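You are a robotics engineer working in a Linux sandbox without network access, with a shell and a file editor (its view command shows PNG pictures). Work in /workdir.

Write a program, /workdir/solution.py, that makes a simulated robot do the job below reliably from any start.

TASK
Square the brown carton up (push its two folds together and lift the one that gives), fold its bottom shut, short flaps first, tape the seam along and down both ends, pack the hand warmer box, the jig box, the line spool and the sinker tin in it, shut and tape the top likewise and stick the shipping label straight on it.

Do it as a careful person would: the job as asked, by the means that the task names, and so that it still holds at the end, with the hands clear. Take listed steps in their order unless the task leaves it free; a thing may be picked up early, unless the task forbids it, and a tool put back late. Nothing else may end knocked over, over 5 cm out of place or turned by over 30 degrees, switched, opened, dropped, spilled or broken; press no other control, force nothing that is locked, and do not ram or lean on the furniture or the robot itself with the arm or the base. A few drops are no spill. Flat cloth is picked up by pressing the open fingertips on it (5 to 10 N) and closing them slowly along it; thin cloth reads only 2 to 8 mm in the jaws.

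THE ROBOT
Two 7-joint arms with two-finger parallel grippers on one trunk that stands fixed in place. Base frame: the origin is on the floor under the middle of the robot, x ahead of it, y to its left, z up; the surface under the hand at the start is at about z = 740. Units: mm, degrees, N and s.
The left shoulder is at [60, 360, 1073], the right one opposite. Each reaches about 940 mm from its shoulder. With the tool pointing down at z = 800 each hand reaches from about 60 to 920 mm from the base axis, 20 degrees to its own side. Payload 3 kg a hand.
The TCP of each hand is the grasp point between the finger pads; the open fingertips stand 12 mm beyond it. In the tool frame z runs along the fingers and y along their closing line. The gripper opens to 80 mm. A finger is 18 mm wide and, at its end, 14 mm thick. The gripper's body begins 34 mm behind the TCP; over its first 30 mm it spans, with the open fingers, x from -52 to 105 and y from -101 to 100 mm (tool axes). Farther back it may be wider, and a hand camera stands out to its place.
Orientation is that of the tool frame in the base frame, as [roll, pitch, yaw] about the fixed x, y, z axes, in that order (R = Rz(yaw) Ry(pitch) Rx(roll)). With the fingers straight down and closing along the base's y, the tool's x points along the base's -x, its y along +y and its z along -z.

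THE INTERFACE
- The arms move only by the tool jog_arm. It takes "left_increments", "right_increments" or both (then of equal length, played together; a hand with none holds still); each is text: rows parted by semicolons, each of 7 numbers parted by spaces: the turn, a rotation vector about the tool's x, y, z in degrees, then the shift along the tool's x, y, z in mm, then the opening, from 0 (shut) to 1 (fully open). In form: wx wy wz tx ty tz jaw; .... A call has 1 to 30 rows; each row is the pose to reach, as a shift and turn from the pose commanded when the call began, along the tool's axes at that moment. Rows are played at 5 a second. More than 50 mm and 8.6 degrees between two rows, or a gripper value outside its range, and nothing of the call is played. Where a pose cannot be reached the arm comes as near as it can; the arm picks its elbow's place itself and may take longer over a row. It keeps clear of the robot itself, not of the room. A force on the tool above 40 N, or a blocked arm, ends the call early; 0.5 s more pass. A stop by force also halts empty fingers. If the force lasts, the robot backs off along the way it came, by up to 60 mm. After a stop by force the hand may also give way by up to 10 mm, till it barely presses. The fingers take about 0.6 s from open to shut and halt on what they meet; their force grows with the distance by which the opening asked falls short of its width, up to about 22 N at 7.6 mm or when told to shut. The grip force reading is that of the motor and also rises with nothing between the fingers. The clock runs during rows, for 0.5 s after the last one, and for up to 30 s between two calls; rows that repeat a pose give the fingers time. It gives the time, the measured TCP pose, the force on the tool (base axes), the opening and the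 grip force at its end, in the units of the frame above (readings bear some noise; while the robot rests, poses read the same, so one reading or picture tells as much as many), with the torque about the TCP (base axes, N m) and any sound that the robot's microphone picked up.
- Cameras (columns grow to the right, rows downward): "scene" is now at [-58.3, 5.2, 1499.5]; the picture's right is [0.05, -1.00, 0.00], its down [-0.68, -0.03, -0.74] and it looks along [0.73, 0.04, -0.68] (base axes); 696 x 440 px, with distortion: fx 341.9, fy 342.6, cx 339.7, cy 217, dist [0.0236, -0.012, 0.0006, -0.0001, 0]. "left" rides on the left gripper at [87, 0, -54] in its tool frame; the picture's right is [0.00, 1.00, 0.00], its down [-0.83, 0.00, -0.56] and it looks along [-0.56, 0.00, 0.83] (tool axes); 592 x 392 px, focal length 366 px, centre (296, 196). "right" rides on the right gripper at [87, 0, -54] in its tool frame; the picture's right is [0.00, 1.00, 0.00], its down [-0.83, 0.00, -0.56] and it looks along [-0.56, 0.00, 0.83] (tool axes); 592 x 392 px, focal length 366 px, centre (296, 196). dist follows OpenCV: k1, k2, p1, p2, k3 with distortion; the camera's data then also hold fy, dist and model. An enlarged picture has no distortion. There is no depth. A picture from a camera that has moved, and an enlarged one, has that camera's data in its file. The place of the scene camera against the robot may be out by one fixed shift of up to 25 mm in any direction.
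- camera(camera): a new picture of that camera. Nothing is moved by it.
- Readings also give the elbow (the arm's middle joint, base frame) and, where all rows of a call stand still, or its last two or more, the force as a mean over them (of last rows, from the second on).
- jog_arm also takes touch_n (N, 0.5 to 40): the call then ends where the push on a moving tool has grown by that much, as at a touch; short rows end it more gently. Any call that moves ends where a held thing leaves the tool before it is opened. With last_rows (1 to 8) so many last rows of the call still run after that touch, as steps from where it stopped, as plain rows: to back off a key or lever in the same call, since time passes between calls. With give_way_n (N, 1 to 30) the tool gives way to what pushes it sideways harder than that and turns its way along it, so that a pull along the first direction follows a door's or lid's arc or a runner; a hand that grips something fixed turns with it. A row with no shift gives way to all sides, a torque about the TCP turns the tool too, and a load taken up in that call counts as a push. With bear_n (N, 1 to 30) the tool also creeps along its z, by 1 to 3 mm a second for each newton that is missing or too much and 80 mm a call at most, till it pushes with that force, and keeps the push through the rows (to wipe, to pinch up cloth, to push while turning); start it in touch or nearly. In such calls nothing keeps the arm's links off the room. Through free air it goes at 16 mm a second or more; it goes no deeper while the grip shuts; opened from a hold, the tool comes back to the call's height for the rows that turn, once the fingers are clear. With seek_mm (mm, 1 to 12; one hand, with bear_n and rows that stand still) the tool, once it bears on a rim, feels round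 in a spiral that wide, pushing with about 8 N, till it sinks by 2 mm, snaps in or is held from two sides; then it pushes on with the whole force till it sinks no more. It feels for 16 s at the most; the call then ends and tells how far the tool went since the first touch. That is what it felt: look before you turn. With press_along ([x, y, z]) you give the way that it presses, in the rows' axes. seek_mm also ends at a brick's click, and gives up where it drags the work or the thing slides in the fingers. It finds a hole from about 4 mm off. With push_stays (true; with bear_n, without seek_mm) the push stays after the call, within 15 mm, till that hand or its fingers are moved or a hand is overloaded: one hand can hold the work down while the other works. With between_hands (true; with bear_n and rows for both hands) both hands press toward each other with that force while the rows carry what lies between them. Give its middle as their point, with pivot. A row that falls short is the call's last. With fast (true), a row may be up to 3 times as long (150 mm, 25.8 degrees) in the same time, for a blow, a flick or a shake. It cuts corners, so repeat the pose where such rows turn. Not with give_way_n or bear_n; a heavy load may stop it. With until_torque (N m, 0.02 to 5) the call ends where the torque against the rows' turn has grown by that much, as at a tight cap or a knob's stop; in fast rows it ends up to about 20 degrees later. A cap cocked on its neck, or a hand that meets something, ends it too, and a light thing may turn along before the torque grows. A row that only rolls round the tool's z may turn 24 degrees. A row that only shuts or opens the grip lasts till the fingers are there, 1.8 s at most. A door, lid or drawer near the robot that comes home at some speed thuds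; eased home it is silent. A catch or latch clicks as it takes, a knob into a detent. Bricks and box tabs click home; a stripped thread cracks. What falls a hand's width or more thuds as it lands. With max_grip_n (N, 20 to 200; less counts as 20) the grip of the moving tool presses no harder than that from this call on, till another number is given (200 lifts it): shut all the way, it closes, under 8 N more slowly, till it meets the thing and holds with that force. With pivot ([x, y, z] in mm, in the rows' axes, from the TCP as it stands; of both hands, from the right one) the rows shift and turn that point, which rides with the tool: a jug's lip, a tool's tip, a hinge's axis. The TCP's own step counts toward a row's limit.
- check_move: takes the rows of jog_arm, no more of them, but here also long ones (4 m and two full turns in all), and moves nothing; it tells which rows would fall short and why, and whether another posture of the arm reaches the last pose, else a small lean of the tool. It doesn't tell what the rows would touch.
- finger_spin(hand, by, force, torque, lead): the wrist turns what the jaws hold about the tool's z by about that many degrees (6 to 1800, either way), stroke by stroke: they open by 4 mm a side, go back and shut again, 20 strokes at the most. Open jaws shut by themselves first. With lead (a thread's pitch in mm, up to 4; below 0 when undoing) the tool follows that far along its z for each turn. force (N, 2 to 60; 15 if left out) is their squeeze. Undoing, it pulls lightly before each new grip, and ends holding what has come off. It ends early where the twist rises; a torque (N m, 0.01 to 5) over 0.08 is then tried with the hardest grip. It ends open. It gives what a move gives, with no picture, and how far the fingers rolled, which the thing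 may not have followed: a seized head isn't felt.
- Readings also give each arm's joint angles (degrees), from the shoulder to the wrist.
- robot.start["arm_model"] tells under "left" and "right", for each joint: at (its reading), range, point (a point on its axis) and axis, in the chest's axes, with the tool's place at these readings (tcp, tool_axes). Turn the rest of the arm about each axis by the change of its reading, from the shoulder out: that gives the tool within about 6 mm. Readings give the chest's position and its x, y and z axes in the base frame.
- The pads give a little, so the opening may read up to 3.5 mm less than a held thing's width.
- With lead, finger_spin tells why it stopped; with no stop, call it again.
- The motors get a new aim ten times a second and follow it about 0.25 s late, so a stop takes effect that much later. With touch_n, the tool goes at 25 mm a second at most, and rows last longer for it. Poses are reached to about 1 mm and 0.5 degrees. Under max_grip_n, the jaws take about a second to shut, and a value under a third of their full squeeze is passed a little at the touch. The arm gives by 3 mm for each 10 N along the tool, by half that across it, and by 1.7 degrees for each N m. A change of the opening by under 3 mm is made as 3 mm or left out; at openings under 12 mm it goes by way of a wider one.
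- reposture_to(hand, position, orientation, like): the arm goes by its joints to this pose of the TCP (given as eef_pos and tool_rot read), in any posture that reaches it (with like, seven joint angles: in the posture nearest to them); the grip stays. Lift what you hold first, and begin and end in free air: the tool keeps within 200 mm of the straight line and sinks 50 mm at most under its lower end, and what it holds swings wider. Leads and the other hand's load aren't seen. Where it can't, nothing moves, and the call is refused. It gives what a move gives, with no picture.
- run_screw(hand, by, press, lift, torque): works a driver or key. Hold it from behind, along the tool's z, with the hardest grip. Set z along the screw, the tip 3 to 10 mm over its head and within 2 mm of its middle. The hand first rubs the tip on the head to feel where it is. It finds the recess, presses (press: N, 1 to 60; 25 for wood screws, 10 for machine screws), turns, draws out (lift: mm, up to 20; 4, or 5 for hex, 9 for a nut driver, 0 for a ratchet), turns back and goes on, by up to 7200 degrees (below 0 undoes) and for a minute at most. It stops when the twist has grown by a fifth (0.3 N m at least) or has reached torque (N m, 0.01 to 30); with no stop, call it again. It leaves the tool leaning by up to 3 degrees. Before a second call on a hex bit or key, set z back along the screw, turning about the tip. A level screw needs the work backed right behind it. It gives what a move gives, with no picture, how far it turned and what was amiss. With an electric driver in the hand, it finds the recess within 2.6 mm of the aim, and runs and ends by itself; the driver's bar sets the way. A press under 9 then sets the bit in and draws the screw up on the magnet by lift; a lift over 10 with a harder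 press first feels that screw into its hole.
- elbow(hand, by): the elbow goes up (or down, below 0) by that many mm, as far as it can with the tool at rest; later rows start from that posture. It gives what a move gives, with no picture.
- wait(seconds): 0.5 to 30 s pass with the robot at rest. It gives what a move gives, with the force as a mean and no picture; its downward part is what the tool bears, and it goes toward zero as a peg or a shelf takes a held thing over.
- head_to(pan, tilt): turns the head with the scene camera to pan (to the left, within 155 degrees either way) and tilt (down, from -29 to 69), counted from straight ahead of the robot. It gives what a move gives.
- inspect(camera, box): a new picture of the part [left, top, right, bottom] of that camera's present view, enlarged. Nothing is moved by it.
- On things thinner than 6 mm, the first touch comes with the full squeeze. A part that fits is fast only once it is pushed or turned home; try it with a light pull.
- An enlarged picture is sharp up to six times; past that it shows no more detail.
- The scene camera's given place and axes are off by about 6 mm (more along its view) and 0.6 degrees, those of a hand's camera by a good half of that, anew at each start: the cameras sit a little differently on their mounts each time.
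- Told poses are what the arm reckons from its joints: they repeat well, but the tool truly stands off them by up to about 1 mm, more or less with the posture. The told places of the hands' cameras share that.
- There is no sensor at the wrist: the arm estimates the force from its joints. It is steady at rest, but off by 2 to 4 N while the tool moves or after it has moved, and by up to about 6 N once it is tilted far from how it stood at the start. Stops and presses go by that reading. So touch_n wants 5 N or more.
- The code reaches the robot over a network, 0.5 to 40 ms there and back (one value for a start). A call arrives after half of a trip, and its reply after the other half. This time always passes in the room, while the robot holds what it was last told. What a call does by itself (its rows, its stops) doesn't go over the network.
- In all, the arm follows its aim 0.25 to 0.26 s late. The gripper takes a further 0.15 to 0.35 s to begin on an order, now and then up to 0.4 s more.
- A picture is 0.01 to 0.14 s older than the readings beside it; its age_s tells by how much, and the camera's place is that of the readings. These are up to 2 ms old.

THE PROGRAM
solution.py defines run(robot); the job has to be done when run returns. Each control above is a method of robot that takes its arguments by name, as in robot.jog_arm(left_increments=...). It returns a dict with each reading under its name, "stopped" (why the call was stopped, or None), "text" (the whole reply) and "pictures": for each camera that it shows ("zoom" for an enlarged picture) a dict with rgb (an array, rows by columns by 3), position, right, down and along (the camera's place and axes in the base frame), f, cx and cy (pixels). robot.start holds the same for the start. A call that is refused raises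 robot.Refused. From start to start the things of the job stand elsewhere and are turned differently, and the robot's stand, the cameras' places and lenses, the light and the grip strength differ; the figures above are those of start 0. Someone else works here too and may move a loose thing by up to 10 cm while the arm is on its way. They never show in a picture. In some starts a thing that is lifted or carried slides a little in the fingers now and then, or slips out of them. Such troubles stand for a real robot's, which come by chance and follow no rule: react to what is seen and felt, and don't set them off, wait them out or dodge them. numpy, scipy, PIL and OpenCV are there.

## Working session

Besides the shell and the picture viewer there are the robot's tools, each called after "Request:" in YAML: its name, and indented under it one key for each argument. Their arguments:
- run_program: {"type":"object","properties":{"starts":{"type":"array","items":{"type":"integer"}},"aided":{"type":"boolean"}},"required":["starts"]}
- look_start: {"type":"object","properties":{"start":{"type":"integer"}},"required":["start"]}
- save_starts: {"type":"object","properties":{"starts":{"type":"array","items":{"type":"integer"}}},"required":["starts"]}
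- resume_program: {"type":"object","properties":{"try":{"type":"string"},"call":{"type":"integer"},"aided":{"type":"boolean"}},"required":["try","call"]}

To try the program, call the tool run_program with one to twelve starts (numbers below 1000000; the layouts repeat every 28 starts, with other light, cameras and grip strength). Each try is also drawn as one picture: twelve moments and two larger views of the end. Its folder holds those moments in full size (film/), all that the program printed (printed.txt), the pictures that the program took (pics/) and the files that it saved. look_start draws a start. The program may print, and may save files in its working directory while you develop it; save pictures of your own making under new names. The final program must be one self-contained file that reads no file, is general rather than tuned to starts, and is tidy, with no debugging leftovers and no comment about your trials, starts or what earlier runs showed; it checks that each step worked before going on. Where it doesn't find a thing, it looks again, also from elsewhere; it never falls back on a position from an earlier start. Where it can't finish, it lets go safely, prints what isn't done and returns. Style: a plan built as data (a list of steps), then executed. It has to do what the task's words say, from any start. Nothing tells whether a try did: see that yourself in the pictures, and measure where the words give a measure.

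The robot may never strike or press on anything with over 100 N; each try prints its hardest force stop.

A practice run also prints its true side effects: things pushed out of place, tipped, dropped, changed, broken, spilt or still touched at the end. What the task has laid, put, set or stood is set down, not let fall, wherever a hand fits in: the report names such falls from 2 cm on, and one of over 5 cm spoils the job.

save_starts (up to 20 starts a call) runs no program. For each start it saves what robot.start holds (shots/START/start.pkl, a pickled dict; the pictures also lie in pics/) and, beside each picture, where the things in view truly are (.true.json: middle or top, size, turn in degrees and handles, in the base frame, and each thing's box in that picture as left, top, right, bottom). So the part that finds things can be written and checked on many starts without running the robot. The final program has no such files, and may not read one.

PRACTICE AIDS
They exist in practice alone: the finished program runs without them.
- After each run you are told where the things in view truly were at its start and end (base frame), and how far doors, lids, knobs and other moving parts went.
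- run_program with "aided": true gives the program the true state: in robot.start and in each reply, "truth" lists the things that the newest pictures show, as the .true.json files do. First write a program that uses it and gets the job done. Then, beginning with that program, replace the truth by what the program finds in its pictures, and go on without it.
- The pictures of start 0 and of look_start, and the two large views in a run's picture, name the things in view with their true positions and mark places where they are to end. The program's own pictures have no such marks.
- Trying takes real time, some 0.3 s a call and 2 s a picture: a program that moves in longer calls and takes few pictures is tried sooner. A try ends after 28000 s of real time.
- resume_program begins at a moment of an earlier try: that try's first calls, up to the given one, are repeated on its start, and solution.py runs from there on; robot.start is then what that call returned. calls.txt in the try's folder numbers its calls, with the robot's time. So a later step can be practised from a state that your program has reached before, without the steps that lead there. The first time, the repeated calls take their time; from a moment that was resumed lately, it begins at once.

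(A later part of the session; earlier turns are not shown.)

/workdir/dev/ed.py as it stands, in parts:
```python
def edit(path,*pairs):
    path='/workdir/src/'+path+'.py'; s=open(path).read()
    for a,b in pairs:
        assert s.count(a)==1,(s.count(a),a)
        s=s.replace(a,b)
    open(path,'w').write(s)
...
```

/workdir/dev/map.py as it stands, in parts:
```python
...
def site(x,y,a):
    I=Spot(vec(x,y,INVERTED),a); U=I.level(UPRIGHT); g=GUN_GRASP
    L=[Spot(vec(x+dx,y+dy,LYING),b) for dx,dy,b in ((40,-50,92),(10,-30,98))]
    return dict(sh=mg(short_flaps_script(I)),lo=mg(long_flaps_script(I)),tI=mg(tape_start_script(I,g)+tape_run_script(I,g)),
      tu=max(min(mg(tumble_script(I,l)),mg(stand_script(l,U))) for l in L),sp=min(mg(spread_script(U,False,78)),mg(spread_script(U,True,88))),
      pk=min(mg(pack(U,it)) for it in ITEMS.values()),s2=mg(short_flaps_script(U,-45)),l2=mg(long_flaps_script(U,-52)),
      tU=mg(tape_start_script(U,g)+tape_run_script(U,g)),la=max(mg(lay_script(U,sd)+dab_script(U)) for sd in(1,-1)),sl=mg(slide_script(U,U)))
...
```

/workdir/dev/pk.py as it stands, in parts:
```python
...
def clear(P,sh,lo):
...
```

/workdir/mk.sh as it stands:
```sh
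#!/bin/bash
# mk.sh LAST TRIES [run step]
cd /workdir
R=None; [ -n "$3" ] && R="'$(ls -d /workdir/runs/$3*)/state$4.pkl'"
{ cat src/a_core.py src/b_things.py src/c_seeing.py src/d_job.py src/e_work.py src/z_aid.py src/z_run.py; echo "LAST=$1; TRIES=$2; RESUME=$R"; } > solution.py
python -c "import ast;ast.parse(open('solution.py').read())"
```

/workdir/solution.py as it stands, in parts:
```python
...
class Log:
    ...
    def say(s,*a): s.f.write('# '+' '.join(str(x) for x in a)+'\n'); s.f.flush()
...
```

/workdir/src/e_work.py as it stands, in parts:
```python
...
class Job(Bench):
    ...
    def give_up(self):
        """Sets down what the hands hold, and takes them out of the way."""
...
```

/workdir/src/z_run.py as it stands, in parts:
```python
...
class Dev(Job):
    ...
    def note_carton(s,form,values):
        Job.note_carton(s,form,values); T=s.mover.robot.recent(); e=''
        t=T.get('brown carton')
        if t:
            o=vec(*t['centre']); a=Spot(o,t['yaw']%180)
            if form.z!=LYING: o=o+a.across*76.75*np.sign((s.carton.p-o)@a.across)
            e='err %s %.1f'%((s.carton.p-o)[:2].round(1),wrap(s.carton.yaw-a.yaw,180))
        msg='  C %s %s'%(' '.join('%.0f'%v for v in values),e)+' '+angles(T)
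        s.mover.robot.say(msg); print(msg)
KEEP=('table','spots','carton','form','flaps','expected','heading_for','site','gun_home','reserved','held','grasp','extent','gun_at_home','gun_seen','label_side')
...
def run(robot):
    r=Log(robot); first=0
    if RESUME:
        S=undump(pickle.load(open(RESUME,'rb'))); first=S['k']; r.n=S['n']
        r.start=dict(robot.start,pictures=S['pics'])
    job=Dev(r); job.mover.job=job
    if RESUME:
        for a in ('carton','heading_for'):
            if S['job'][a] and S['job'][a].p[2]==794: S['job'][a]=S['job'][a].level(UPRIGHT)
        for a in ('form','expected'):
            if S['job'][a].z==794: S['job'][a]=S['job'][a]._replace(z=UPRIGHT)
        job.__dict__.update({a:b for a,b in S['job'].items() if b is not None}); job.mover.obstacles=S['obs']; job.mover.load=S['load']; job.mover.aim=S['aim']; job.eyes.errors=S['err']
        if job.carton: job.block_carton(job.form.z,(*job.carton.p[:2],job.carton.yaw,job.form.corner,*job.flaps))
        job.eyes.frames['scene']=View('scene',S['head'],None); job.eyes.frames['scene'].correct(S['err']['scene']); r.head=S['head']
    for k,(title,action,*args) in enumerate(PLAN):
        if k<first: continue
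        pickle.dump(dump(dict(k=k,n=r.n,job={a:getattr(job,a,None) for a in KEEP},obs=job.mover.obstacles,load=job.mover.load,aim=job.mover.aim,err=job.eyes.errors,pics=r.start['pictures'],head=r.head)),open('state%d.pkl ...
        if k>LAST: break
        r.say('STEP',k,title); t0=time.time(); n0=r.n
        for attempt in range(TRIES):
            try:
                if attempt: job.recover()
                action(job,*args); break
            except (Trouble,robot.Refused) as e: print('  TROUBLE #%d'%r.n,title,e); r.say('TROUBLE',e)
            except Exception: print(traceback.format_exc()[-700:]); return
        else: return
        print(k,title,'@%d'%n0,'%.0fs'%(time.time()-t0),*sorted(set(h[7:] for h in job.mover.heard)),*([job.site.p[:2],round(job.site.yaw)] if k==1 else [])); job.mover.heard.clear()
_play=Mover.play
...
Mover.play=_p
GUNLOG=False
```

```bash
cd /workdir; sed -n 330,600p src/e_work.py
```

```text
            raise Trouble("the %s flaps don't stay folded" % kind)

    def see_gun(self):
        """How the gun seems to have slid and tipped from the meant hold, to the hand's camera."""
        hand = self.mover.measured("right")

        def model(values):
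            grasp = slid(GUN_GRASP, *values)
            R = hand.R @ grasp.R.T
            return set_at(KINDS[GUN].solids, hand.p - R @ grasp.p, R)
        looks = Looks(("blue",), ("table", "amber", "card", "white"))
        return fit([self.eyes.whole("right")], looks, model, [(0, 0, 0)], (3, 2, 2), 0.4, (0.2, 10, 0.2)).values

    def roll_tape(self):
        """Runs the gun over the seam, feeling for the first end and keeping the roller pressed on."""
        mover = self.mover
        script = self.ready(lambda carton: tape_start_script(carton, self.grasp) + tape_run_script(carton, self.grasp),
                            self.form._replace(long=90, short=90))
        self.check_hold("right")
        slip = self.see_gun() - self.gun_seen
        print('   slip',slip.round(1),self.gun_seen.round(1))
        if np.abs(slip).max() > 8:
            self.put_gun_down()
            raise Trouble("the tape gun has slid in the fingers")
        self.grasp = slid(GUN_GRASP, *slip) if (np.abs(slip) > (1.5, 3.5, 2)).any() else GUN_GRASP
        script = tape_start_script(self.carton, self.grasp)
        mover.perform(script[1:-1], True)
        weight = mover.force("right")
        mover.perform(script[-1:], True)
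        hand = mover.measured("right")
        roller = hand.p + hand.R @ self.grasp.R.T @ (ROLLER - self.grasp.p)
        carton = self.carton._replace(p=self.carton.at((roller - self.carton.p) @ self.carton.along + END))
        nudge = -Z
        for line in tape_run_script(carton, self.grasp):
            inward = line.pop("bear", None)
            if "right" in line:
                line["right"] = [pose.moved(nudge) for pose in line["right"]]
            mover.move(**line)
            for _ in range(0 if inward is None else 5):
                missing = ROLLER_PUSH + (mover.force("right") - weight) @ inward
                nudge = nudge + inward * 0.2 * missing
                if missing < 4:
                    break
                mover.shift("right", inward * 0.2 * missing)
        self.arrive()

    def put_gun_down(self):
        """Puts the gun back, or aside while its own place is needed."""
        free = gap_to(self.reserved, gun_boxes(self.gun_home)) > 5
        self.put(GUN, self.gun_home if free else self.free_spot(GUN, self.reserved))

    def bare_places(self):
        """Those parts of the seam and of the ends that show no tape."""
        carton, views = self.carton, self.see_carton()
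        places = {"the seam at %d" % along: (Z, [carton.at(along + step, 0, 53) for step in (-4, 0, 4)])
                  for along in range(-90, 91, 20)}
        for side, name in ((1, "left"), (-1, "right")):
            places["the %s end" % name] = (carton.along * side,
                                           [carton.at(HALF_LENGTH * side, 0, 53 - down) for down in (24, 28, 32)])
        bare = []
        for name, (normal, points) in places.items():
            def facing(view):
                return unit(view.p - points[1]) @ normal if view.shows(points[1], 20) else -1
            if max(map(facing, views)) < 0.5:
                hand = "left" if (points[1] - carton.p) @ carton.along > 0 else "right"
                views.append(self.look_from(hand, points[1], bearing(carton.p - points[1]), 330, (50, 40)))
            view = max(views, key=facing)
            middle, beside = (view.saturation([point + carton.across * off for point in points for off in offs])
                              for offs in ((-9, -4, 4, 9), (-52, -44, 44, 52)))
            print('%.0f'%(100*(middle-beside)),end=' ')
            if middle - beside < 0.07:
                bare.append(name)
        return bare

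    def tape(self):
        if self.form.long < 80 or self.bare_places():
            self.centre()
            self.take(GUN)
            self.roll_tape()
        if self.held["right"]:
            self.mover.park("left")
            self.put_gun_down()
        bare = self.bare_places()
        if bare or self.form.long < 80:
            raise Trouble("there is no tape on " + ", ".join(bare or ["the flaps"]))

    def return_gun(self):
        self.glance()
        if not self.gun_at_home:
            self.take(GUN)
            self.put(GUN, self.gun_home)

    def is_inside(self, name):
        view = self.look_from("left", self.carton.p, self.carton.yaw - 90, 330, (12, 20))
        rows, columns = np.nonzero(view.mask(ITEMS[name].colour))
        points = view.on_level(np.column_stack([columns, rows]), TABLE + 30)
        inside = standing_box(self.carton.p, self.carton.yaw, 200, 150, 100).distance(points) == 0
        return inside.sum() * (view.depth(self.carton.p - Z * 25) / view.f) ** 2 > 150

    def pack(self, name):
        mover, item = self.mover, ITEMS[name]
        if name not in self.spots and self.held["left"] != name and self.is_inside(name):
            return
        self.take(name)
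        script = self.ready(lambda carton: packing_script(carton, item))
        self.check_hold("left")
        mover.perform(script[:-1], True)
        mover.move(**script[-1])
        if mover.measured("left").p[2] - packing_pose(self.carton, item).p[2] > 14:
            raise Trouble("the hand doesn't get down into the carton")
        self.let_go("left", (item.width + 12) / 80)
        mover.shift("left", Z * 50, step=12)
        mover.shift("left", Z * 80)
        inside = self.is_inside(name)
        self.see_carton()
        if not inside:
            raise Trouble("the %s isn't in the carton" % name)

    # ---- the label

    def label_place(self):
        """Where the carton is to stand for its label, and on which side the left hand's camera goes."""
        def assess(option):
            spot, side = option
            peel, lay = peel_script(self.spots[LABEL], side), lay_script(spot, side) + dab_script(spot)
            moved = [slide_script(self.carton, spot, 45)] if spot is not self.carton else []
            body = np.vstack([*map(sweep, [lay] + moved), carried(self.carton, spot)[-99:]])
            if (gap_to(sweep(peel), [carton_box(spot, 3)]) > 12 and self.on_table(spot.p) > 100
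                    and gap_to(body, self.fixtures()) > 0):
                return self.margin(peel, lay, *moved, enough=0)

        spots = [Spot(self.carton.p + vec(x, y, 0), yaw) for x in range(-60, 61, 30) for y in range(-240, 181, 30)
                 for yaw in (110, 95)]
        spots.sort(key=lambda spot: math.dist(spot.p, self.carton.p) + abs(spot.yaw - self.carton.yaw))
        option = self.first_fit(itertools.product([self.carton] + spots, (1, -1)), assess, 8, 30)[1]
        if not option:
            raise Trouble("there is no room to take the label")
        return option

    def see_label(self):
        """How the label has shifted and turned in the fingers, to the other hand's and the head's cameras."""
        hand = self.mover.measured("left")
        sheet = [block((-LABEL_WIDTH / 2, 0, -LABEL_LENGTH / 2), (LABEL_WIDTH / 2, 0, LABEL_LENGTH / 2))]

        def model(values):
            held = held_label(*values)
            return set_at(sheet, hand.p + hand.R @ held.p, hand.R @ held.R)
        views = self.eyes.look(hand.p + hand.R[:, 2] * 60, 130)
        found = fit(views, Looks(("white",), ("table", "card", "amber", "dark")), model,
                    [(0, 0, 0, 0)], (4, 3, 3, 4), 0.7, 1.0)
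        print('   label',found)
        if found.seen < 0.25:
            raise Trouble("the label isn't in the fingers")
        return found.values[:3] * (np.abs(found.values[:3]) > (5, 3, 2))

    def take_label(self):
        if self.held["left"] == LABEL:
            return
        for _ in range(3):
            label = self.spots[LABEL]
            spot, self.label_side = self.label_place()
            if spot is not self.carton:
                self.slide(spot)
            self.mover.grip(left=1.0)
            views = [self.look_from("left", label.p, label.yaw, 260)]
            if not self.locate(LABEL, views):
                self.find(FEEDER)
                self.find(LABEL)
            elif math.dist(label.p, self.spots[LABEL].p) < 10:
                break
        self.mover.perform(peel_script(self.spots[LABEL], self.label_side))
        if self.locate(LABEL, self.eyes.look(label.p, 130, ("scene",))):
            raise Trouble("the label stayed on its feeder")
        self.forget(LABEL)
        self.held["left"], self.mover.load["left"] = LABEL, rod((0, 0, 20), (0, 0, 90), 40)

    def stick_label(self):
        mover = self.mover
        if self.held["left"] == LABEL:
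            self.ready(lambda carton: lay_script(carton, self.label_side))
            script = lay_script(self.carton, self.label_side, self.see_label())
            mover.move(**script[0], step=10)
            mover.perform(script[1:], True)
            self.held["left"] = mover.load["left"] = None
            mover.perform(dab_script(self.carton), True)
        views = self.see_carton()
        meant = Spot(self.carton.at(0, LABEL_OFFSET), self.carton.yaw)
        kind = KINDS[LABEL]._replace(looks=Looks(("white",), ("card", "amber", "table")), z=self.carton.p[2] + 53)
        stuck = fit_kind(views, kind, [meant])
        print('   stuck',stuck and ((stuck.p-meant.p)[:2].round(1),round(stuck.yaw-meant.yaw,1)))
        if not stuck or abs(stuck.yaw - meant.yaw) > 5:
            raise Trouble("the label doesn't lie flat and straight on the carton")

    # ---- after trouble

    def clear_hands(self):
        """Lets go of the carton and lifts the hands off the work, the one with the tape gun first."""
        mover = self.mover
        for hand in HANDS:
            if self.held[hand] and not self.holds(hand):
                self.forget(self.held[hand])
                self.held[hand] = mover.load[hand] = None
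        for hand in HANDS[::-1]:
            if not self.held[hand] and mover.aim[hand].jaw < 0.3:
                mover.grip(**{hand: 0.5})
            pose = mover.aim[hand]
            if clearances(*mover.body(hand), mover.boxes()).min() < 30:
                with contextlib.suppress(Trouble, mover.robot.Refused):
                    mover.move(**{hand: [pose.backed(15).raised(15), pose.backed(30).raised(130)]}, step=20)

    def recover(self):
        self.clear_hands()
        if self.carton and self.site:
            self.see_carton()
            self.glance()

    def give_up(self):
        """Sets down what the hands hold, and takes them out of the way."""
        self.clear_hands()
        for name in self.held.values():
            with contextlib.suppress(Trouble, self.mover.robot.Refused):
                if name == GUN:
                    self.put(GUN, self.gun_home)
                elif name in ITEMS:
                    self.put(name, self.free_spot(name, footprint(self.extent)))
        with contextlib.suppress(Trouble, self.mover.robot.Refused):
            self.mover.park(*HANDS)


ATTEMPTS = 5
PLAN = [
    ("find the things", Job.survey),
    ("choose a place to work", Job.choose_site),
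    ("square the carton up", Job.square_up),
    ("stand it bottom up", Job.stand, INVERTED),
    ("fold the short bottom flaps", Job.fold, False),
    ("fold the long bottom flaps", Job.fold, True),
    ("tape the bottom", Job.tape),
    ("lay it on its side", Job.lay_down),
    ("stand it upright", Job.stand, UPRIGHT),
    ("bend the short top flaps apart", Job.spread, False),
    ("bend the long top flaps apart", Job.spread, True),
    *[("pack the " + name, Job.pack, name) for name in ITEMS],
    ("fold the short top flaps", Job.fold, False),
    ("fold the long top flaps", Job.fold, True),
    ("tape the top", Job.tape),
    ("take the label", Job.take_label),
    ("stick the label on", Job.stick_label),
    ("put the tape gun back", Job.return_gun)]
```

```bash
cd /workdir; cat > /tmp/e.py <<'EOF'
exec(open('/workdir/dev/ed.py').read())
edit('z_run',("s.mover.robot.say(msg); print(msg)","s.mover.robot.say(msg)"),
("        print(k,title,'@%d'%n0,'%.0fs'%(time.time()-t0),*sorted(set(h[7:] for h in job.mover.heard)),*([job.site.p[:2],round(job.site.yaw)] if k==1 else [])); job.mover.heard.clear()",
 "        print('%d@%d'%(k,n0),*sorted(set(h[7:].replace('a ','') for h in job.mover.heard)),*([job.site.p[:2],round(job.site.yaw)] if k==1 else []),end='; '); job.mover.heard.clear()"),
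("        else: return\n","        else:\n            if GIVEUP: job.give_up()\n            return\n"),
("GUNLOG=False","GUNLOG=False; GIVEUP=False"))
edit('e_work',("            print('%.0f'%(100*(middle-beside)),end=' ')\n","            if DEV: self.mover.robot.say('sat',name,'%.0f'%(100*(middle-beside)))\n"),
("        print('   slip',slip.round(1),self.gun_seen.round(1))","        if DEV: print('slip',slip.round(1),end=' ')"),
("        print('   label',found)","        if DEV: print('label',found.values.round(1),round(found.seen,2),round(found.wrong,2),end=' ')"),
("        print('   stuck',stuck and ((stuck.p-meant.p)[:2].round(1),round(stuck.yaw-meant.yaw,1)))","        if DEV: print('stuck',stuck and ((stuck.p-meant.p)[:2].round(1),round(stuck.yaw-meant.yaw,1)),end=' ')"))
EOF
cat dev/ed.py; python /tmp/e.py; echo "DEV=True" >> src/z_run.py; sed -i 's|grep -v "^ \*print(\x27"|grep -v "^ *if DEV:"|' fin.sh; cat fin.sh; ./mk.sh 99 4; grep -n DEV solution.py
```

```text
def edit(path,*pairs):
    path='/workdir/src/'+path+'.py'; s=open(path).read()
    for a,b in pairs:
        assert s.count(a)==1,(s.count(a),a)
        s=s.replace(a,b)
    open(path,'w').write(s)
def cut(path,start,end,new=''):
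    path='/workdir/src/'+path+'.py'; s=open(path).read()
    assert s.count(start)==1,(s.count(start),start)
    i=s.index(start); j=s.index(end,i+1) if end else len(s)
    open(path,'w').write(s[:i]+new+s[j:])
#!/bin/bash
cd /workdir
cat src/a_core.py src/b_things.py src/c_seeing.py src/d_job.py src/e_work.py src/f_run.py | grep -v "^ *if DEV:" > solution.py
python -c "import ast;ast.parse(open('solution.py').read())"
1902:        if DEV: print('slip',slip.round(1),end=' ')
1951:            if DEV: self.mover.robot.say('sat',name,'%.0f'%(100*(middle-beside)))
2032:        if DEV: print('label',found.values.round(1),round(found.seen,2),round(found.wrong,2),end=' ')
2071:        if DEV: print('stuck',stuck and ((stuck.p-meant.p)[:2].round(1),round(stuck.yaw-meant.yaw,1)),end=' ')
2244:DEV=True
```

Request:
run_program:
  starts: [6,8,14,0]
  aided: true

```text
start 6: the program ran to its end; ended at 445 s after 254 calls; force stops 1, the hardest at 41 N; side effects: none; picture: runs/059_start6/film.png
truly, at the start (base frame, mm): hand warmer box middle [706.0, 147.0, 757.0], turned -56.0 degrees; brown carton inside top [655.0, -125.0, 818.0], turned -90.0 degrees; jig box middle [605.0, 282.0, 753.0], turned 141.0 degrees; line spool middle [577.0, 178.0, 752.0], turned -171.0 degrees; sinker tin middle [710.0, 272.0, 754.0], turned -8.0 degrees; shipping label middle [851.0, 89.0, 815.0], turned -100.0 degrees; brown carton back bottom flap middle [611.0, -275.0, 751.0], turned to 0.0 degrees (shut 90.0, open 0.0); brown carton front bottom flap middle [611.0, -125.0, 742.0], turned to 0.0 degrees (shut 90.0, open 0.0); brown carton left bottom flap middle [615.0, -100.0, 748.0], turned to 0.0 degrees (shut 90.0, open 0.0); brown carton back wall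 middle [700.0, -275.0, 751.0], turned to 178.0 degrees (shut 90.0, open 0.0); brown carton left wall middle [700.0, -100.0, 748.0], turned to 2.0 degrees (shut 90.0, open 0.0); brown carton back top flap middle [789.0, -275.0, 751.0], turned to 0.0 degrees (shut 90.0, open 0.0); brown carton left top flap middle [785.0, -100.0, 748.0], turned to 0.0 degrees (shut 90.0, open 0.0); brown carton front top flap middle [789.0, -125.0, 742.0], turned to 0.0 degrees (shut 90.0, open 0.0); blue tape gun middle [749.0, -461.0, 769.0], turned 6.0 degrees
truly, at the end (base frame, mm): brown carton middle [617.0, -108.0, 866.0], turned -39.0 degrees; hand warmer box middle [822.0, 280.0, 757.0], turned 0.0 degrees; brown carton inside top [665.0, -48.0, 911.0], turned -39.0 degrees; jig box middle [605.0, 282.0, 753.0], turned 141.0 degrees; line spool middle [577.0, 178.0, 752.0], turned -171.0 degrees; sinker tin middle [710.0, 272.0, 754.0], turned -8.0 degrees; shipping label middle [852.0, 92.0, 815.0], turned -104.0 degrees
truly, parts that move: brown carton back bottom flap turns from 90 (shut) to 0 (open) degrees: 0 at the start, -2.9 to 90.3 on the way, 90.3 at the end; brown carton front bottom flap turns from 90 (shut) to 0 (open) degrees: 0 at the start, 0 to 90.3 on the way, 90.2 at the end; brown carton left bottom flap turns from 90 (shut) to 0 (open) degrees: 0 at the start, 0 to 140.2 on the way, 90 at the end; brown carton back wall turns from 90 (shut) to 0 (open) degrees: 178 at the start, 45 to 178 on the way, 90.9 at the end; brown carton left wall turns from 90 (shut) to 0 (open) degrees: 2 at the start, 2 to 135.1 on the way, 89.1 at the end; brown carton back top flap turns from 90 (shut) to 0 (open) degrees: 0 at the start, -8.6 to 1.5 on the way,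 1.1 at the end; brown carton left top flap turns from 90 (shut) to 0 (open) degrees: 0 at the start, 0 to 13.8 on the way, 1 at the end; brown carton front top flap turns from 90 (shut) to 0 (open) degrees: 0 at the start, 0 to 1.1 on the way, 0.2 at the end
0@0; 1@31 [635. -60.] 122; 2@31; 3@70; 4@91; 5@111; slip [ 1.4  0.2 -1.9]   TROUBLE #167 tape the bottom stopped in row 13 (right hand): the force on the tool passed its limit at 41 N 
slip [4.9 0.  0.8] 6@124 rip rip, rip snap;   TROUBLE #239 lay it on its side there is no place to lay the carton
  TROUBLE #246 lay it on its side there is no place to lay the carton
  TROUBLE #250 lay it on its side there is no place to lay the carton
  TROUBLE #254 lay it on its side there is no place to lay the carton

start 8: the program ran to its end; ended at 621 s after 391 calls; force stops 0; side effects: none; picture: runs/059_start8/film.png
truly, at the start (base frame, mm): brown carton middle [650.0, -275.0, 742.0], turned -90.0 degrees; hand warmer box middle [679.0, -59.0, 757.0], turned 100.0 degrees; brown carton inside top [605.0, -275.0, 818.0], turned -90.0 degrees; jig box middle [522.0, -41.0, 753.0], turned -115.0 degrees; line spool middle [749.0, 35.0, 752.0], turned -80.0 degrees; sinker tin middle [522.0, 67.0, 754.0], turned -108.0 degrees; shipping label middle [796.0, -90.0, 815.0], turned -93.0 degrees; brown carton front bottom flap middle [561.0, -275.0, 742.0], turned to 0.0 degrees (shut 90.0, open 0.0); brown carton back bottom flap middle [561.0, -425.0, 751.0], turned to 0.0 degrees (shut 90.0, open 0.0); brown carton left bottom flap middle [565.0, -250.0, 748.0], turned to 0.0 degrees (shut 90.0, open 0.0); brown carton left wall middle [650.0, -250.0, 748.0], turned to 2.0 degrees (shut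 90.0, open 0.0); brown carton back wall middle [650.0, -425.0, 751.0], turned to 178.0 degrees (shut 90.0, open 0.0); brown carton left top flap middle [735.0, -250.0, 748.0], turned to 0.0 degrees (shut 90.0, open 0.0); brown carton front top flap middle [739.0, -275.0, 742.0], turned to 0.0 degrees (shut 90.0, open 0.0); brown carton back top flap middle [739.0, -425.0, 751.0], turned to 0.0 degrees (shut 90.0, open 0.0); label feeder middle [822.0, -91.0, 777.0], turned -93.0 degrees
truly, at the end (base frame, mm): hand warmer box middle [721.0, 197.0, 757.0], turned 180.0 degrees; jig box middle [516.0, -66.0, 753.0], turned -72.0 degrees; line spool middle [761.0, 100.0, 752.0], turned -27.0 degrees; sinker tin middle [501.0, 180.0, 754.0], turned -114.0 degrees; shipping label middle [796.0, -90.0, 815.0], turned -93.0 degrees
truly, parts that move: brown carton front bottom flap turns from 90 (shut) to 0 (open) degrees: 0 at the start, 0 to 90.4 on the way, 90.3 at the end; brown carton back bottom flap turns from 90 (shut) to 0 (open) degrees: 0 at the start, -2.8 to 90.3 on the way, 90.3 at the end; brown carton left bottom flap turns from 90 (shut) to 0 (open) degrees: 0 at the start, 0 to 145.7 on the way, 90 at the end; brown carton left wall turns from 90 (shut) to 0 (open) degrees: 2 at the start, 2 to 135.1 on the way, 87.4 at the end; brown carton back wall turns from 90 (shut) to 0 (open) degrees: 178 at the start, 45 to 178 on the way, 92.6 at the end; brown carton left top flap turns from 90 (shut) to 0 (open) degrees: 0 at the start, 0 to 19.3 on the way, 8 at the end; brown carton front top flap turns from 90 (shut) to 0 (open) degrees: 0 at the start, -1.1 to 1.5 on the way, -1.1 at the end; brown carton back top flap turns from 90 (shut) to 0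 (open) degrees: 0 at the start, -13 to 2.6 on the way, 0.7 at the end
0@0; 1@30 [590. -60.] 118;   TROUBLE #70 square the carton up the jig box isn't in the fingers
2@30; 3@121; 4@142; 5@162; slip [ 2.  -0.2 -3.6]   TROUBLE #256 tape the bottom there is no tape on the seam at -70, the seam at -50, the left end
slip [ 1.9 -0.5 -5. ]   TROUBLE #384 tape the bottom the carton isn't as it should be
  TROUBLE #388 tape the bottom the carton isn't as it should be
  TROUBLE #391 tape the bottom the carton isn't as it should be

start 14: the program ran to its end; ended at 219 s after 154 calls; force stops 4, the hardest at 40 N; side effects: parcel label feed is still touched; picture: runs/059_start14/film.png
truly, at the start (base frame, mm): brown carton middle [698.0, -166.0, 742.0], turned -85.0 degrees; hand warmer box middle [609.0, 2.0, 757.0], turned 73.0 degrees; brown carton inside top [654.0, -171.0, 818.0], turned -85.0 degrees; jig box middle [492.0, 48.0, 753.0], turned -170.0 degrees; line spool middle [489.0, 226.0, 752.0], turned -120.0 degrees; sinker tin middle [618.0, 207.0, 754.0], turned 88.0 degrees; shipping label middle [720.0, 108.0, 815.0], turned -112.0 degrees; brown carton back bottom flap middle [624.0, -324.0, 751.0], turned to 0.0 degrees (shut 90.0, open 0.0); brown carton back wall middle [712.0, -316.0, 751.0], turned to 178.0 degrees (shut 90.0, open 0.0); brown carton front bottom flap middle [610.0, -175.0, 742.0], turned to 0.0 degrees (shut 90.0, open 0.0); brown carton left bottom flap middle [611.0, -149.0, 748.0], turned to 0.0 degrees (shut 90.0, open 0.0); brown carton left wall middle [696.0, -141.0, 748.0], turned to 2.0 degrees (shut 90.0, open 0.0); brown carton back top flap middle [801.0, -307.0, 751.0], turned to 0.0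 degrees (shut 90.0, open 0.0); label feeder middle [744.0, 98.0, 777.0], turned -112.0 degrees; brown carton left top flap middle [780.0, -133.0, 748.0], turned to 0.0 degrees (shut 90.0, open 0.0); brown carton front top flap middle [787.0, -158.0, 742.0], turned to 0.0 degrees (shut 90.0, open 0.0)
truly, at the end (base frame, mm): brown carton middle [698.0, -166.0, 742.0], turned -85.0 degrees; hand warmer box middle [681.0, 300.0, 757.0], turned 0.0 degrees; brown carton inside top [654.0, -171.0, 818.0], turned -85.0 degrees; jig box middle [539.0, 320.0, 753.0], turned 180.0 degrees; line spool middle [489.0, 226.0, 752.0], turned -120.0 degrees; sinker tin middle [599.0, 240.0, 754.0], turned 88.0 degrees; shipping label middle [720.0, 108.0, 815.0], turned -112.0 degrees; brown carton back wall middle [712.0, -316.0, 751.0], turned to 178.0 degrees (shut 90.0, open 0.0); brown carton left wall middle [696.0, -141.0, 748.0], turned to 2.0 degrees (shut 90.0, open 0.0); brown carton right bottom flap middle [630.0, -349.0, 744.0], turned to -0.0 degrees (shut 90.0, open 0.0); brown carton back top flap middle [801.0, -307.0, 751.0], turned to 0.0 degrees (shut 90.0, open 0.0); brown carton back bottom flap middle [624.0, -324.0, 751.0], turned to 0.0 degrees (shut 90.0, open 0.0); brown carton left bottom flap middle [611.0, -149.0, 748.0], turned to 0.0 degrees (shut 90.0, open 0.0); brown carton left top flap middle [780.0, -133.0, 748.0], turned to 0.0 degrees (shut 90.0, open 0.0); label feeder middle [744.0, 98.0, 777.0], turned -112.0 degrees; brown carton front bottom flap middle [610.0, -175.0, 742.0], turned to 0.0 degrees (shut 90.0, open 0.0)
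truly, parts that move: brown carton back bottom flap turns from 90 (shut) to 0 (open) degrees: 0 at the start, 0 to 0 on the way, 0 at the end; brown carton back wall turns from 90 (shut) to 0 (open) degrees: 178 at the start, 178 to 178 on the way, 178 at the end; brown carton front bottom flap turns from 90 (shut) to 0 (open) degrees: 0 at the start, 0 to 0 on the way, 0 at the end; brown carton left bottom flap turns from 90 (shut) to 0 (open) degrees: 0 at the start, 0 to 0 on the way, 0 at the end; brown carton left wall turns from 90 (shut) to 0 (open) degrees: 2 at the start, 2 to 2 on the way, 2 at the end; brown carton back top flap turns from 90 (shut) to 0 (open) degrees: 0 at the start, 0 to 0 on the way, 0 at the end; brown carton left top flap turns from 90 (shut) to 0 (open) degrees: 0 at the start, 0 to 0 on the way, 0 at the end; brown carton front top flap turns from 90 (shut) to 0 (open) degrees: 0 at the start, 0 to 0 on the way, 0 at the end
0@0; 1@32 [590. -60.] 118;   TROUBLE #109 square the carton up stopped in row 3 (left hand): the force on the tool passed its limit at 40 N 
  TROUBLE #124 square the carton up stopped in row 3 (left hand): the force on the tool passed its limit at 40 N 
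  TROUBLE #139 square the carton up stopped in row 3 (left hand): the force on the tool passed its limit at 40 N 
  TROUBLE #154 square the carton up stopped in row 3 (left hand): the force on the tool passed its limit at 40 N

start 0: the program ran to its end; ended at 788 s after 466 calls; force stops 0; side effects: jig box was let fall 2 cm into its place; line spool was let fall 3 cm into its place; sinker tin was let fall 3 cm into its place; picture: runs/059_start0/film.png
truly, at the start (base frame, mm): brown carton middle [750.0, -175.0, 742.0], turned -90.0 degrees; hand warmer box middle [611.0, 194.0, 757.0], turned 17.0 degrees; brown carton inside top [705.0, -175.0, 818.0], turned -90.0 degrees; jig box middle [848.0, 223.0, 753.0], turned -110.0 degrees; line spool middle [742.0, 150.0, 752.0], turned -27.0 degrees; sinker tin middle [672.0, -3.0, 754.0], turned -27.0 degrees; shipping label middle [858.0, 48.0, 815.0], turned -84.0 degrees; brown carton back bottom flap middle [661.0, -325.0, 751.0], turned to 0.0 degrees (shut 90.0, open 0.0); brown carton right bottom flap middle [665.0, -350.0, 744.0], turned to -0.0 degrees (shut 90.0, open 0.0); brown carton front bottom flap middle [661.0, -175.0, 742.0], turned to 0.0 degrees (shut 90.0, open 0.0); brown carton left bottom flap middle [665.0, -150.0, 748.0], turned to 0.0 degrees (shut 90.0, open 0.0); brown carton back wall middle [750.0, -325.0, 751.0], turned to 178.0 degrees (shut 90.0, open 0.0); brown carton left wall middle [750.0, -150.0, 748.0], turned to 2.0 degrees (shut 90.0, open 0.0); brown carton back top flap middle [839.0, -325.0, 751.0], turned to 0.0 degrees (shut 90.0, open 0.0); label feeder middle [884.0, 51.0, 777.0], turned -84.0 degrees
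truly, at the end (base frame, mm): brown carton middle [752.0, -14.0, 792.0], turned -61.0 degrees; hand warmer box middle [672.0, 6.0, 764.0], turned -132.0 degrees; brown carton inside top [685.0, -51.0, 748.0], turned -61.0 degrees; jig box middle [702.0, -111.0, 760.0], turned -135.0 degrees; line spool middle [646.0, -66.0, 758.0], turned 25.0 degrees; sinker tin middle [728.0, -39.0, 760.0], turned -160.0 degrees; shipping label middle [859.0, 70.0, 815.0], turned -92.0 degrees
truly, parts that move: brown carton back bottom flap turns from 90 (shut) to 0 (open) degrees: 0 at the start, -2.9 to 90.3 on the way, 90 at the end; brown carton right bottom flap turns from 90 (shut) to 0 (open) degrees: -0 at the start, -0 to 143.2 on the way, 89.7 at the end; brown carton front bottom flap turns from 90 (shut) to 0 (open) degrees: 0 at the start, 0 to 90.3 on the way, 90 at the end; brown carton left bottom flap turns from 90 (shut) to 0 (open) degrees: 0 at the start, 0 to 142.1 on the way, 89.7 at the end; brown carton back wall turns from 90 (shut) to 0 (open) degrees: 178 at the start, 45 to 178 on the way, 91.4 at the end; brown carton left wall turns from 90 (shut) to 0 (open) degrees: 2 at the start, 2 to 135.1 on the way, 88.6 at the end; brown carton back top flap turns from 90 (shut) to 0 (open) degrees: 0 at the start, -87.9 to 1.3 on the way, -51.5 at the end; brown carton left top flap turns from 90 (shut) to 0 (open) degrees: 0 at the start, -80.5 to 138.7 on the way, 84 at the end
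0@0; 1@31 [680. -60.] 125; 2@31; 3@102; 4@123; 5@143; slip [ 0.9  0.3 -0.2] 6@157 rip rip, rip snap; 7@239; 8@266; 9@287; 10@307; 11@322; 12@352; 13@380; 14@408; 15@437;   TROUBLE #454 fold the long top flaps the poses are out of reach
  TROUBLE #458 fold the long top flaps the poses are out of reach
  TROUBLE #462 fold the long top flaps the poses are out of reach
  TROUBLE #466 fold the long top flaps the poses are out of reach
```

```bash
cd /workdir; grep -n "" runs/059_start6/log.txt | sed -n '/STEP 6/,$p' | cut -d: -f2- | grep -v "sat \|^[0-9]* t[0-9]* rep\|^[0-9]* t[0-9]* ins" | cut -c1-230 | head -90
```

```text
# STEP 6 tape the bottom
125 t258 jog r4 q8,-29,-25,128,8,77,-86 | L 466,382,1198 F0,3,0 g80 R 466,-463,1198 F-0,1,0 g48 | 
128 t0 cam {'camera': 'right'} |  | taken
# SEEN tape gun [0.3 4.1 0. ] 0.2
129 t264 jog r5 q-66,58,51,110,-94,18,-138 | L 466,382,1198 F0,3,-1 g80 R 704,-480,817 F2,3,0 g48 | 
130 t266 jog r1 q-63,62,47,107,-100,16,-134 | L 466,382,1198 F1,2,-0 g80 R 704,-480,777 F0,2,1 g48 | 
131 t268 jog r4 q-63,62,47,107,-100,16,-134 | L 466,382,1198 F1,2,-1 g80 R 704,-480,777 F1,2,1 g22 | 
132 t0 cam {'camera': 'right'} |  | taken
133 t269 jog r4 q-65,58,50,110,-96,17,-136 | L 466,382,1198 F-0,2,-1 g80 R 703,-480,807 F1,2,-3 g22 | 
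134 t271 jog r4 q-74,50,61,117,-79,22,-148 | L 466,382,1198 F1,2,-1 g80 R 703,-480,907 F1,2,-5 g22 | 
135 t274 jog l4 q-2,-31,-8,132,16,75,-82 r4 q-74,50,61,116,-79,22,-148 | L 466,383,1198 F0,1,-1 g48 R 703,-480,907 F1,2,-5 g22 | 
144 t0 cam {'camera': 'right'} |  | taken
145 t287 jog l6 q-0,23,34,117,-10,30,-20 | L 597,4,946 F-1,0,6 g48 R 718,-207,1084 F1,4,-5 g22 | 
146 t288 jog l4 q1,24,33,117,-11,28,-20 | L 597,4,933 F2,2,9 g47 R 718,-207,1084 F1,3,-6 g22 | 
147 t289 jog r2 q-63,54,80,117,-114,17,55 | L 597,4,933 F2,2,10 g47 R 704,-184,1064 F2,2,-5 g22 | 
148 t291 jog r7 q-62,54,82,118,-117,20,59 | L 597,4,933 F1,2,10 g47 R 691,-164,1064 F4,-1,-6 g22 | 
149 t293 jog r8 q-64,50,85,118,-108,19,54 | L 597,4,933 F1,2,9 g47 R 692,-164,1100 F4,-0,-4 g22 | 
150 t296 jog r9 q-65,48,87,119,-104,19,53 | L 597,4,933 F1,1,10 g47 R 682,-151,1121 F3,2,1 g22 | heard: rip
151 t297 jog r3 q-64,47,88,120,-106,20,57 | L 597,4,933 F0,1,11 g47 R 672,-135,1121 F3,1,3 g22 | heard: rip
152 t298 jog r4 q-63,46,90,121,-108,22,60 | L 597,4,933 F1,1,10 g47 R 659,-114,1121 F2,3,2 g22 | heard: rip
153 t300 jog l4 q-0,22,34,116,-9,31,-21 | L 597,3,958 F1,0,1 g48 R 659,-114,1121 F1,3,3 g22 | 
154 t303 jog l13 q-35,59,70,99,-12,53,-130 | L 648,40,963 F1,1,-0 g0 R 659,-114,1121 F1,3,4 g22 | 
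155 t304 jog l3 q-35,60,69,99,-13,52,-131 | L 649,41,947 F-1,1,-0 g0 R 659,-114,1121 F1,3,4 g22 | 
156 t306 jog l6 q-34,61,68,99,-14,51,-131 | L 649,41,936 F-2,3,14 g0 R 659,-114,1121 F2,3,2 g22 | 
157 t307 jog r4 q-60,41,93,124,-114,31,67 | L 649,41,936 F-1,2,14 g0 R 628,-64,1121 F2,2,5 g22 | heard: rip
158 t309 jog r4 q-54,34,94,125,-115,38,69 | L 649,41,936 F-2,2,14 g0 R 598,-15,1115 F3,3,3 g22 | heard: rip
159 t310 jog r4 q-43,28,91,125,-115,47,69 | L 649,41,936 F-1,3,14 g0 R 568,33,1104 F2,3,4 g22 | heard: rip
160 t312 jog r10 q2,33,67,118,-118,79,59 | L 649,41,936 F-1,2,14 g0 R 493,154,1047 F2,4,4 g22 | heard: rip, rip
161 t314 jog r4 q4,35,66,117,-118,80,59 | L 649,41,936 F-2,3,14 g0 R 487,164,1041 F2,5,-5 g22 | 
162 t314 jog r1 q4,34,66,117,-119,80,59 | L 649,41,936 F-1,3,14 g0 R 487,164,1041 F1,7,-3 g22 | 
163 t315 jog r1 q4,34,66,117,-119,80,59 | L 649,41,936 F-1,3,14 g0 R 487,164,1041 F0,7,-3 g22 | 
164 t316 jog r3 q6,35,64,117,-119,82,58 | L 649,41,936 F-1,2,14 g0 R 485,168,1036 F0,7,3 g22 | 
165 t317 jog r2 q6,35,64,117,-120,82,58 | L 649,41,936 F-1,2,13 g0 R 484,168,1036 F-1,9,5 g22 | 
166 t320 jog r9 q10,39,61,117,-124,85,61 | L 650,38,936 F6,-4,11 g0 R 480,170,1000 F-8,16,14 g26 | 
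167 t323 jog r13 q-11,32,74,122,-118,66,71 | L 651,37,938 F3,1,5 g0 R 503,131,1048 F2,4,-5 g22 | stopped in row 13 (right hand): the force on the tool passed its limit at 41 N (the readings are from after the stop); the commanded 
# TROUBLE stopped in row 13 (right hand): the force on the tool passed its limit at 41 N 
168 t325 jog r9 q-34,23,101,120,-102,63,58 | L 651,37,938 F3,3,4 g0 R 475,126,1188 F2,3,-5 g22 | heard: snap
169 t328 jog l4 q-34,61,69,98,-13,52,-131 | L 652,36,946 F1,0,18 g39 R 475,126,1189 F2,3,-5 g22 | 
170 t330 jog l9 q-39,53,78,92,-8,65,-127 | L 658,57,1087 F-1,3,-0 g40 R 475,126,1189 F2,3,-5 g22 | 
#   C 659 -50 138 93 43 87 46 88 err [ 0.1 -1. ] -0.5 in=659,-49,911/-42
# SEEN jig box [-0.8  0.5  0. ] -0.9
# SEEN jig box [-1.3  0.5  0. ] -0.6
# SEEN line spool [-2.2  0.5  0. ] -0.5
# SEEN line spool [-2.6  0.4  0. ] -0.1
# SEEN sinker tin [-1.5  1.8  0. ] 0.4
# SEEN sinker tin [-1.9  1.5  0. ] 0.2
# SEEN shipping label [-0.8  0.3  0. ] 1.1
# SEEN shipping label [-1.6 -1.6  0. ] 3.9
# SEEN hand warmer box [-0.5  2.   0. ] 1.2
# SEEN hand warmer box [-1.9 -0.2  0. ] 0.0
182 t346 jog l4 q-2,-31,-8,132,16,75,-82 r4 q8,-29,-25,128,8,77,-86 | L 466,382,1198 F1,3,1 g48 R 466,-463,1199 F1,1,-5 g22 | 
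190 t0 cam {'camera': 'right'} |  | taken
191 t360 jog l6 q12,23,22,114,-11,29,-2 | L 611,-6,944 F1,2,-1 g48 R 784,-175,1084 F2,3,-5 g22 | 
192 t361 jog l4 q13,24,21,114,-12,27,-2 | L 612,-6,932 F-3,5,8 g48 R 784,-175,1084 F2,3,-5 g22 | 
193 t362 jog r2 q-53,67,78,105,-80,15,4 | L 612,-6,932 F-3,4,8 g48 R 764,-158,1059 F2,2,-4 g22 | 
194 t364 jog r7 q-52,63,76,107,-85,11,12 | L 612,-6,932 F-3,5,8 g48 R 747,-142,1060 F5,-1,-7 g22 | heard: rip
195 t366 jog r8 q-54,62,80,108,-79,15,8 | L 612,-6,932 F-3,5,8 g48 R 747,-142,1095 F4,-0,-5 g22 | heard: rip
196 t368 jog r9 q-55,61,83,109,-78,16,10 | L 612,-6,932 F-1,4,7 g48 R 735,-131,1119 F2,1,3 g22 | heard: rip
197 t369 jog r3 q-55,58,82,111,-80,14,15 | L 612,-6,932 F-2,4,8 g48 R 721,-119,1119 F2,2,4 g22 | heard: rip
198 t371 jog r4 q-54,55,82,113,-84,12,21 | L 612,-6,932 F-2,4,8 g48 R 702,-102,1118 F4,2,3 g22 | heard: rip
199 t372 jog l4 q12,22,22,114,-10,30,-3 | L 611,-6,958 F0,0,1 g48 R 702,-102,1118 F4,2,3 g22 | 
200 t375 jog l13 q-39,55,70,109,-12,37,-119 | L 650,45,964 F1,3,0 g0 R 702,-101,1118 F3,1,4 g22 | 
201 t376 jog l3 q-38,56,69,109,-12,36,-119 | L 651,44,947 F0,1,0 g0 R 702,-101,1118 F3,1,5 g22 | 
202 t378 jog l6 q-38,57,68,109,-13,34,-120 | L 651,44,936 F-1,2,13 g0 R 702,-101,1118 F3,2,4 g22 | 
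203 t380 jog r4 q-53,46,82,116,-106,13,44 | L 651,44,936 F-0,2,13 g0 R 660,-62,1118 F3,2,6 g22 | heard: rip
204 t381 jog r4 q-53,42,87,120,-121,22,57 | L 651,44,936 F0,2,13 g0 R 618,-24,1113 F3,2,5 g22 | heard: rip
205 t382 jog r4 q-50,38,91,125,-129,32,62 | L 651,44,936 F0,2,12 g0 R 577,14,1101 F2,2,5 g22 | heard: rip
206 t385 jog r10 q-23,26,81,133,-132,60,64 | L 651,44,936 F-0,2,12 g0 R 474,107,1045 F4,2,5 g22 | heard: rip, rip
207 t386 jog r4 q-20,26,80,133,-132,62,65 | L 651,44,936 F-0,2,12 g0 R 464,116,1040 F1,4,-1 g22 | 
208 t387 jog r1 q-20,26,80,133,-132,62,65 | L 651,44,936 F-0,2,12 g0 R 463,116,1039 F-0,5,0 g22 | 
209 t388 jog r3 q-18,28,79,133,-132,63,66 | L 651,44,936 F0,2,12 g0 R 461,119,1030 F-1,7,-5 g22 | heard: rip
210 t389 jog r1 q-18,28,78,133,-132,63,66 | L 651,44,936 F0,2,12 g0 R 461,119,1029 F-2,7,-4 g22 | 
211 t389 jog r1 q-18,28,79,133,-132,62,66 | L 651,44,936 F0,2,12 g0 R 461,118,1030 F-2,7,-4 g22 | 
212 t390 jog r2 q-18,28,78,133,-133,62,66 | L 652,44,936 F2,1,12 g0 R 462,118,1027 F-2,7,-5 g22 | 
213 t393 jog r9 q-12,32,72,133,-137,67,68 | L 652,44,936 F3,0,12 g0 R 463,117,988 F-2,6,-3 g22 | heard: rip
214 t396 jog r13 q-36,35,85,131,-134,44,74 | L 652,44,936 F3,0,13 g0 R 508,77,1037 F-2,5,-4 g22 | heard: snap
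215 t400 jog r13 q-24,32,81,132,-132,55,74 | L 652,44,936 F2,1,12 g0 R 467,115,1022 F2,3,-5 g22 | 
216 t402 jog l4 q-43,52,76,96,-9,54,-119 | L 698,95,1068 F-0,2,1 g0 R 468,115,1022 F2,3,-5 g22 | 
226 t419 jog r4 q-63,58,48,109,-92,16,-139 | L 466,382,1198 F-2,2,-0 g0 R 709,-479,806 F2,2,-4 g22 | 
227 t421 jog r1 q-62,61,46,106,-97,16,-136 | L 466,382,1198 F-1,1,-0 g0 R 708,-480,777 F1,3,-1 g22 | 
228 t423 jog r4 q-62,61,46,106,-97,16,-136 | L 466,382,1198 F-1,2,-0 g0 R 708,-480,777 F1,2,-0 g48 | 
# SEEN tape gun [-0.7  1.1  0. ] 0.2
229 t424 jog r3 q-64,57,50,110,-91,18,-140 | L 466,382,1198 F-1,2,-0 g0 R 709,-479,816 F1,3,-1 g48 | 
230 t425 jog r3 q-76,47,66,117,-71,26,-154 | L 466,382,1198 F0,1,0 g0 R 708,-480,946 F2,2,-1 g48 | 
231 t0 cam {'camera': 'right'} |  | taken
# SEEN tape gun [0.5 4.2 0. ] 0.2
#   C 666 -50 140 92 90 90 90 90 err [ 1.2 -1.2] -0.6 in=665,-48,911/-39
239 t0 cam {'camera': 'right'} |  | taken
# STEP 7 lay it on its side
# TROUBLE there is no place to lay the carton
```

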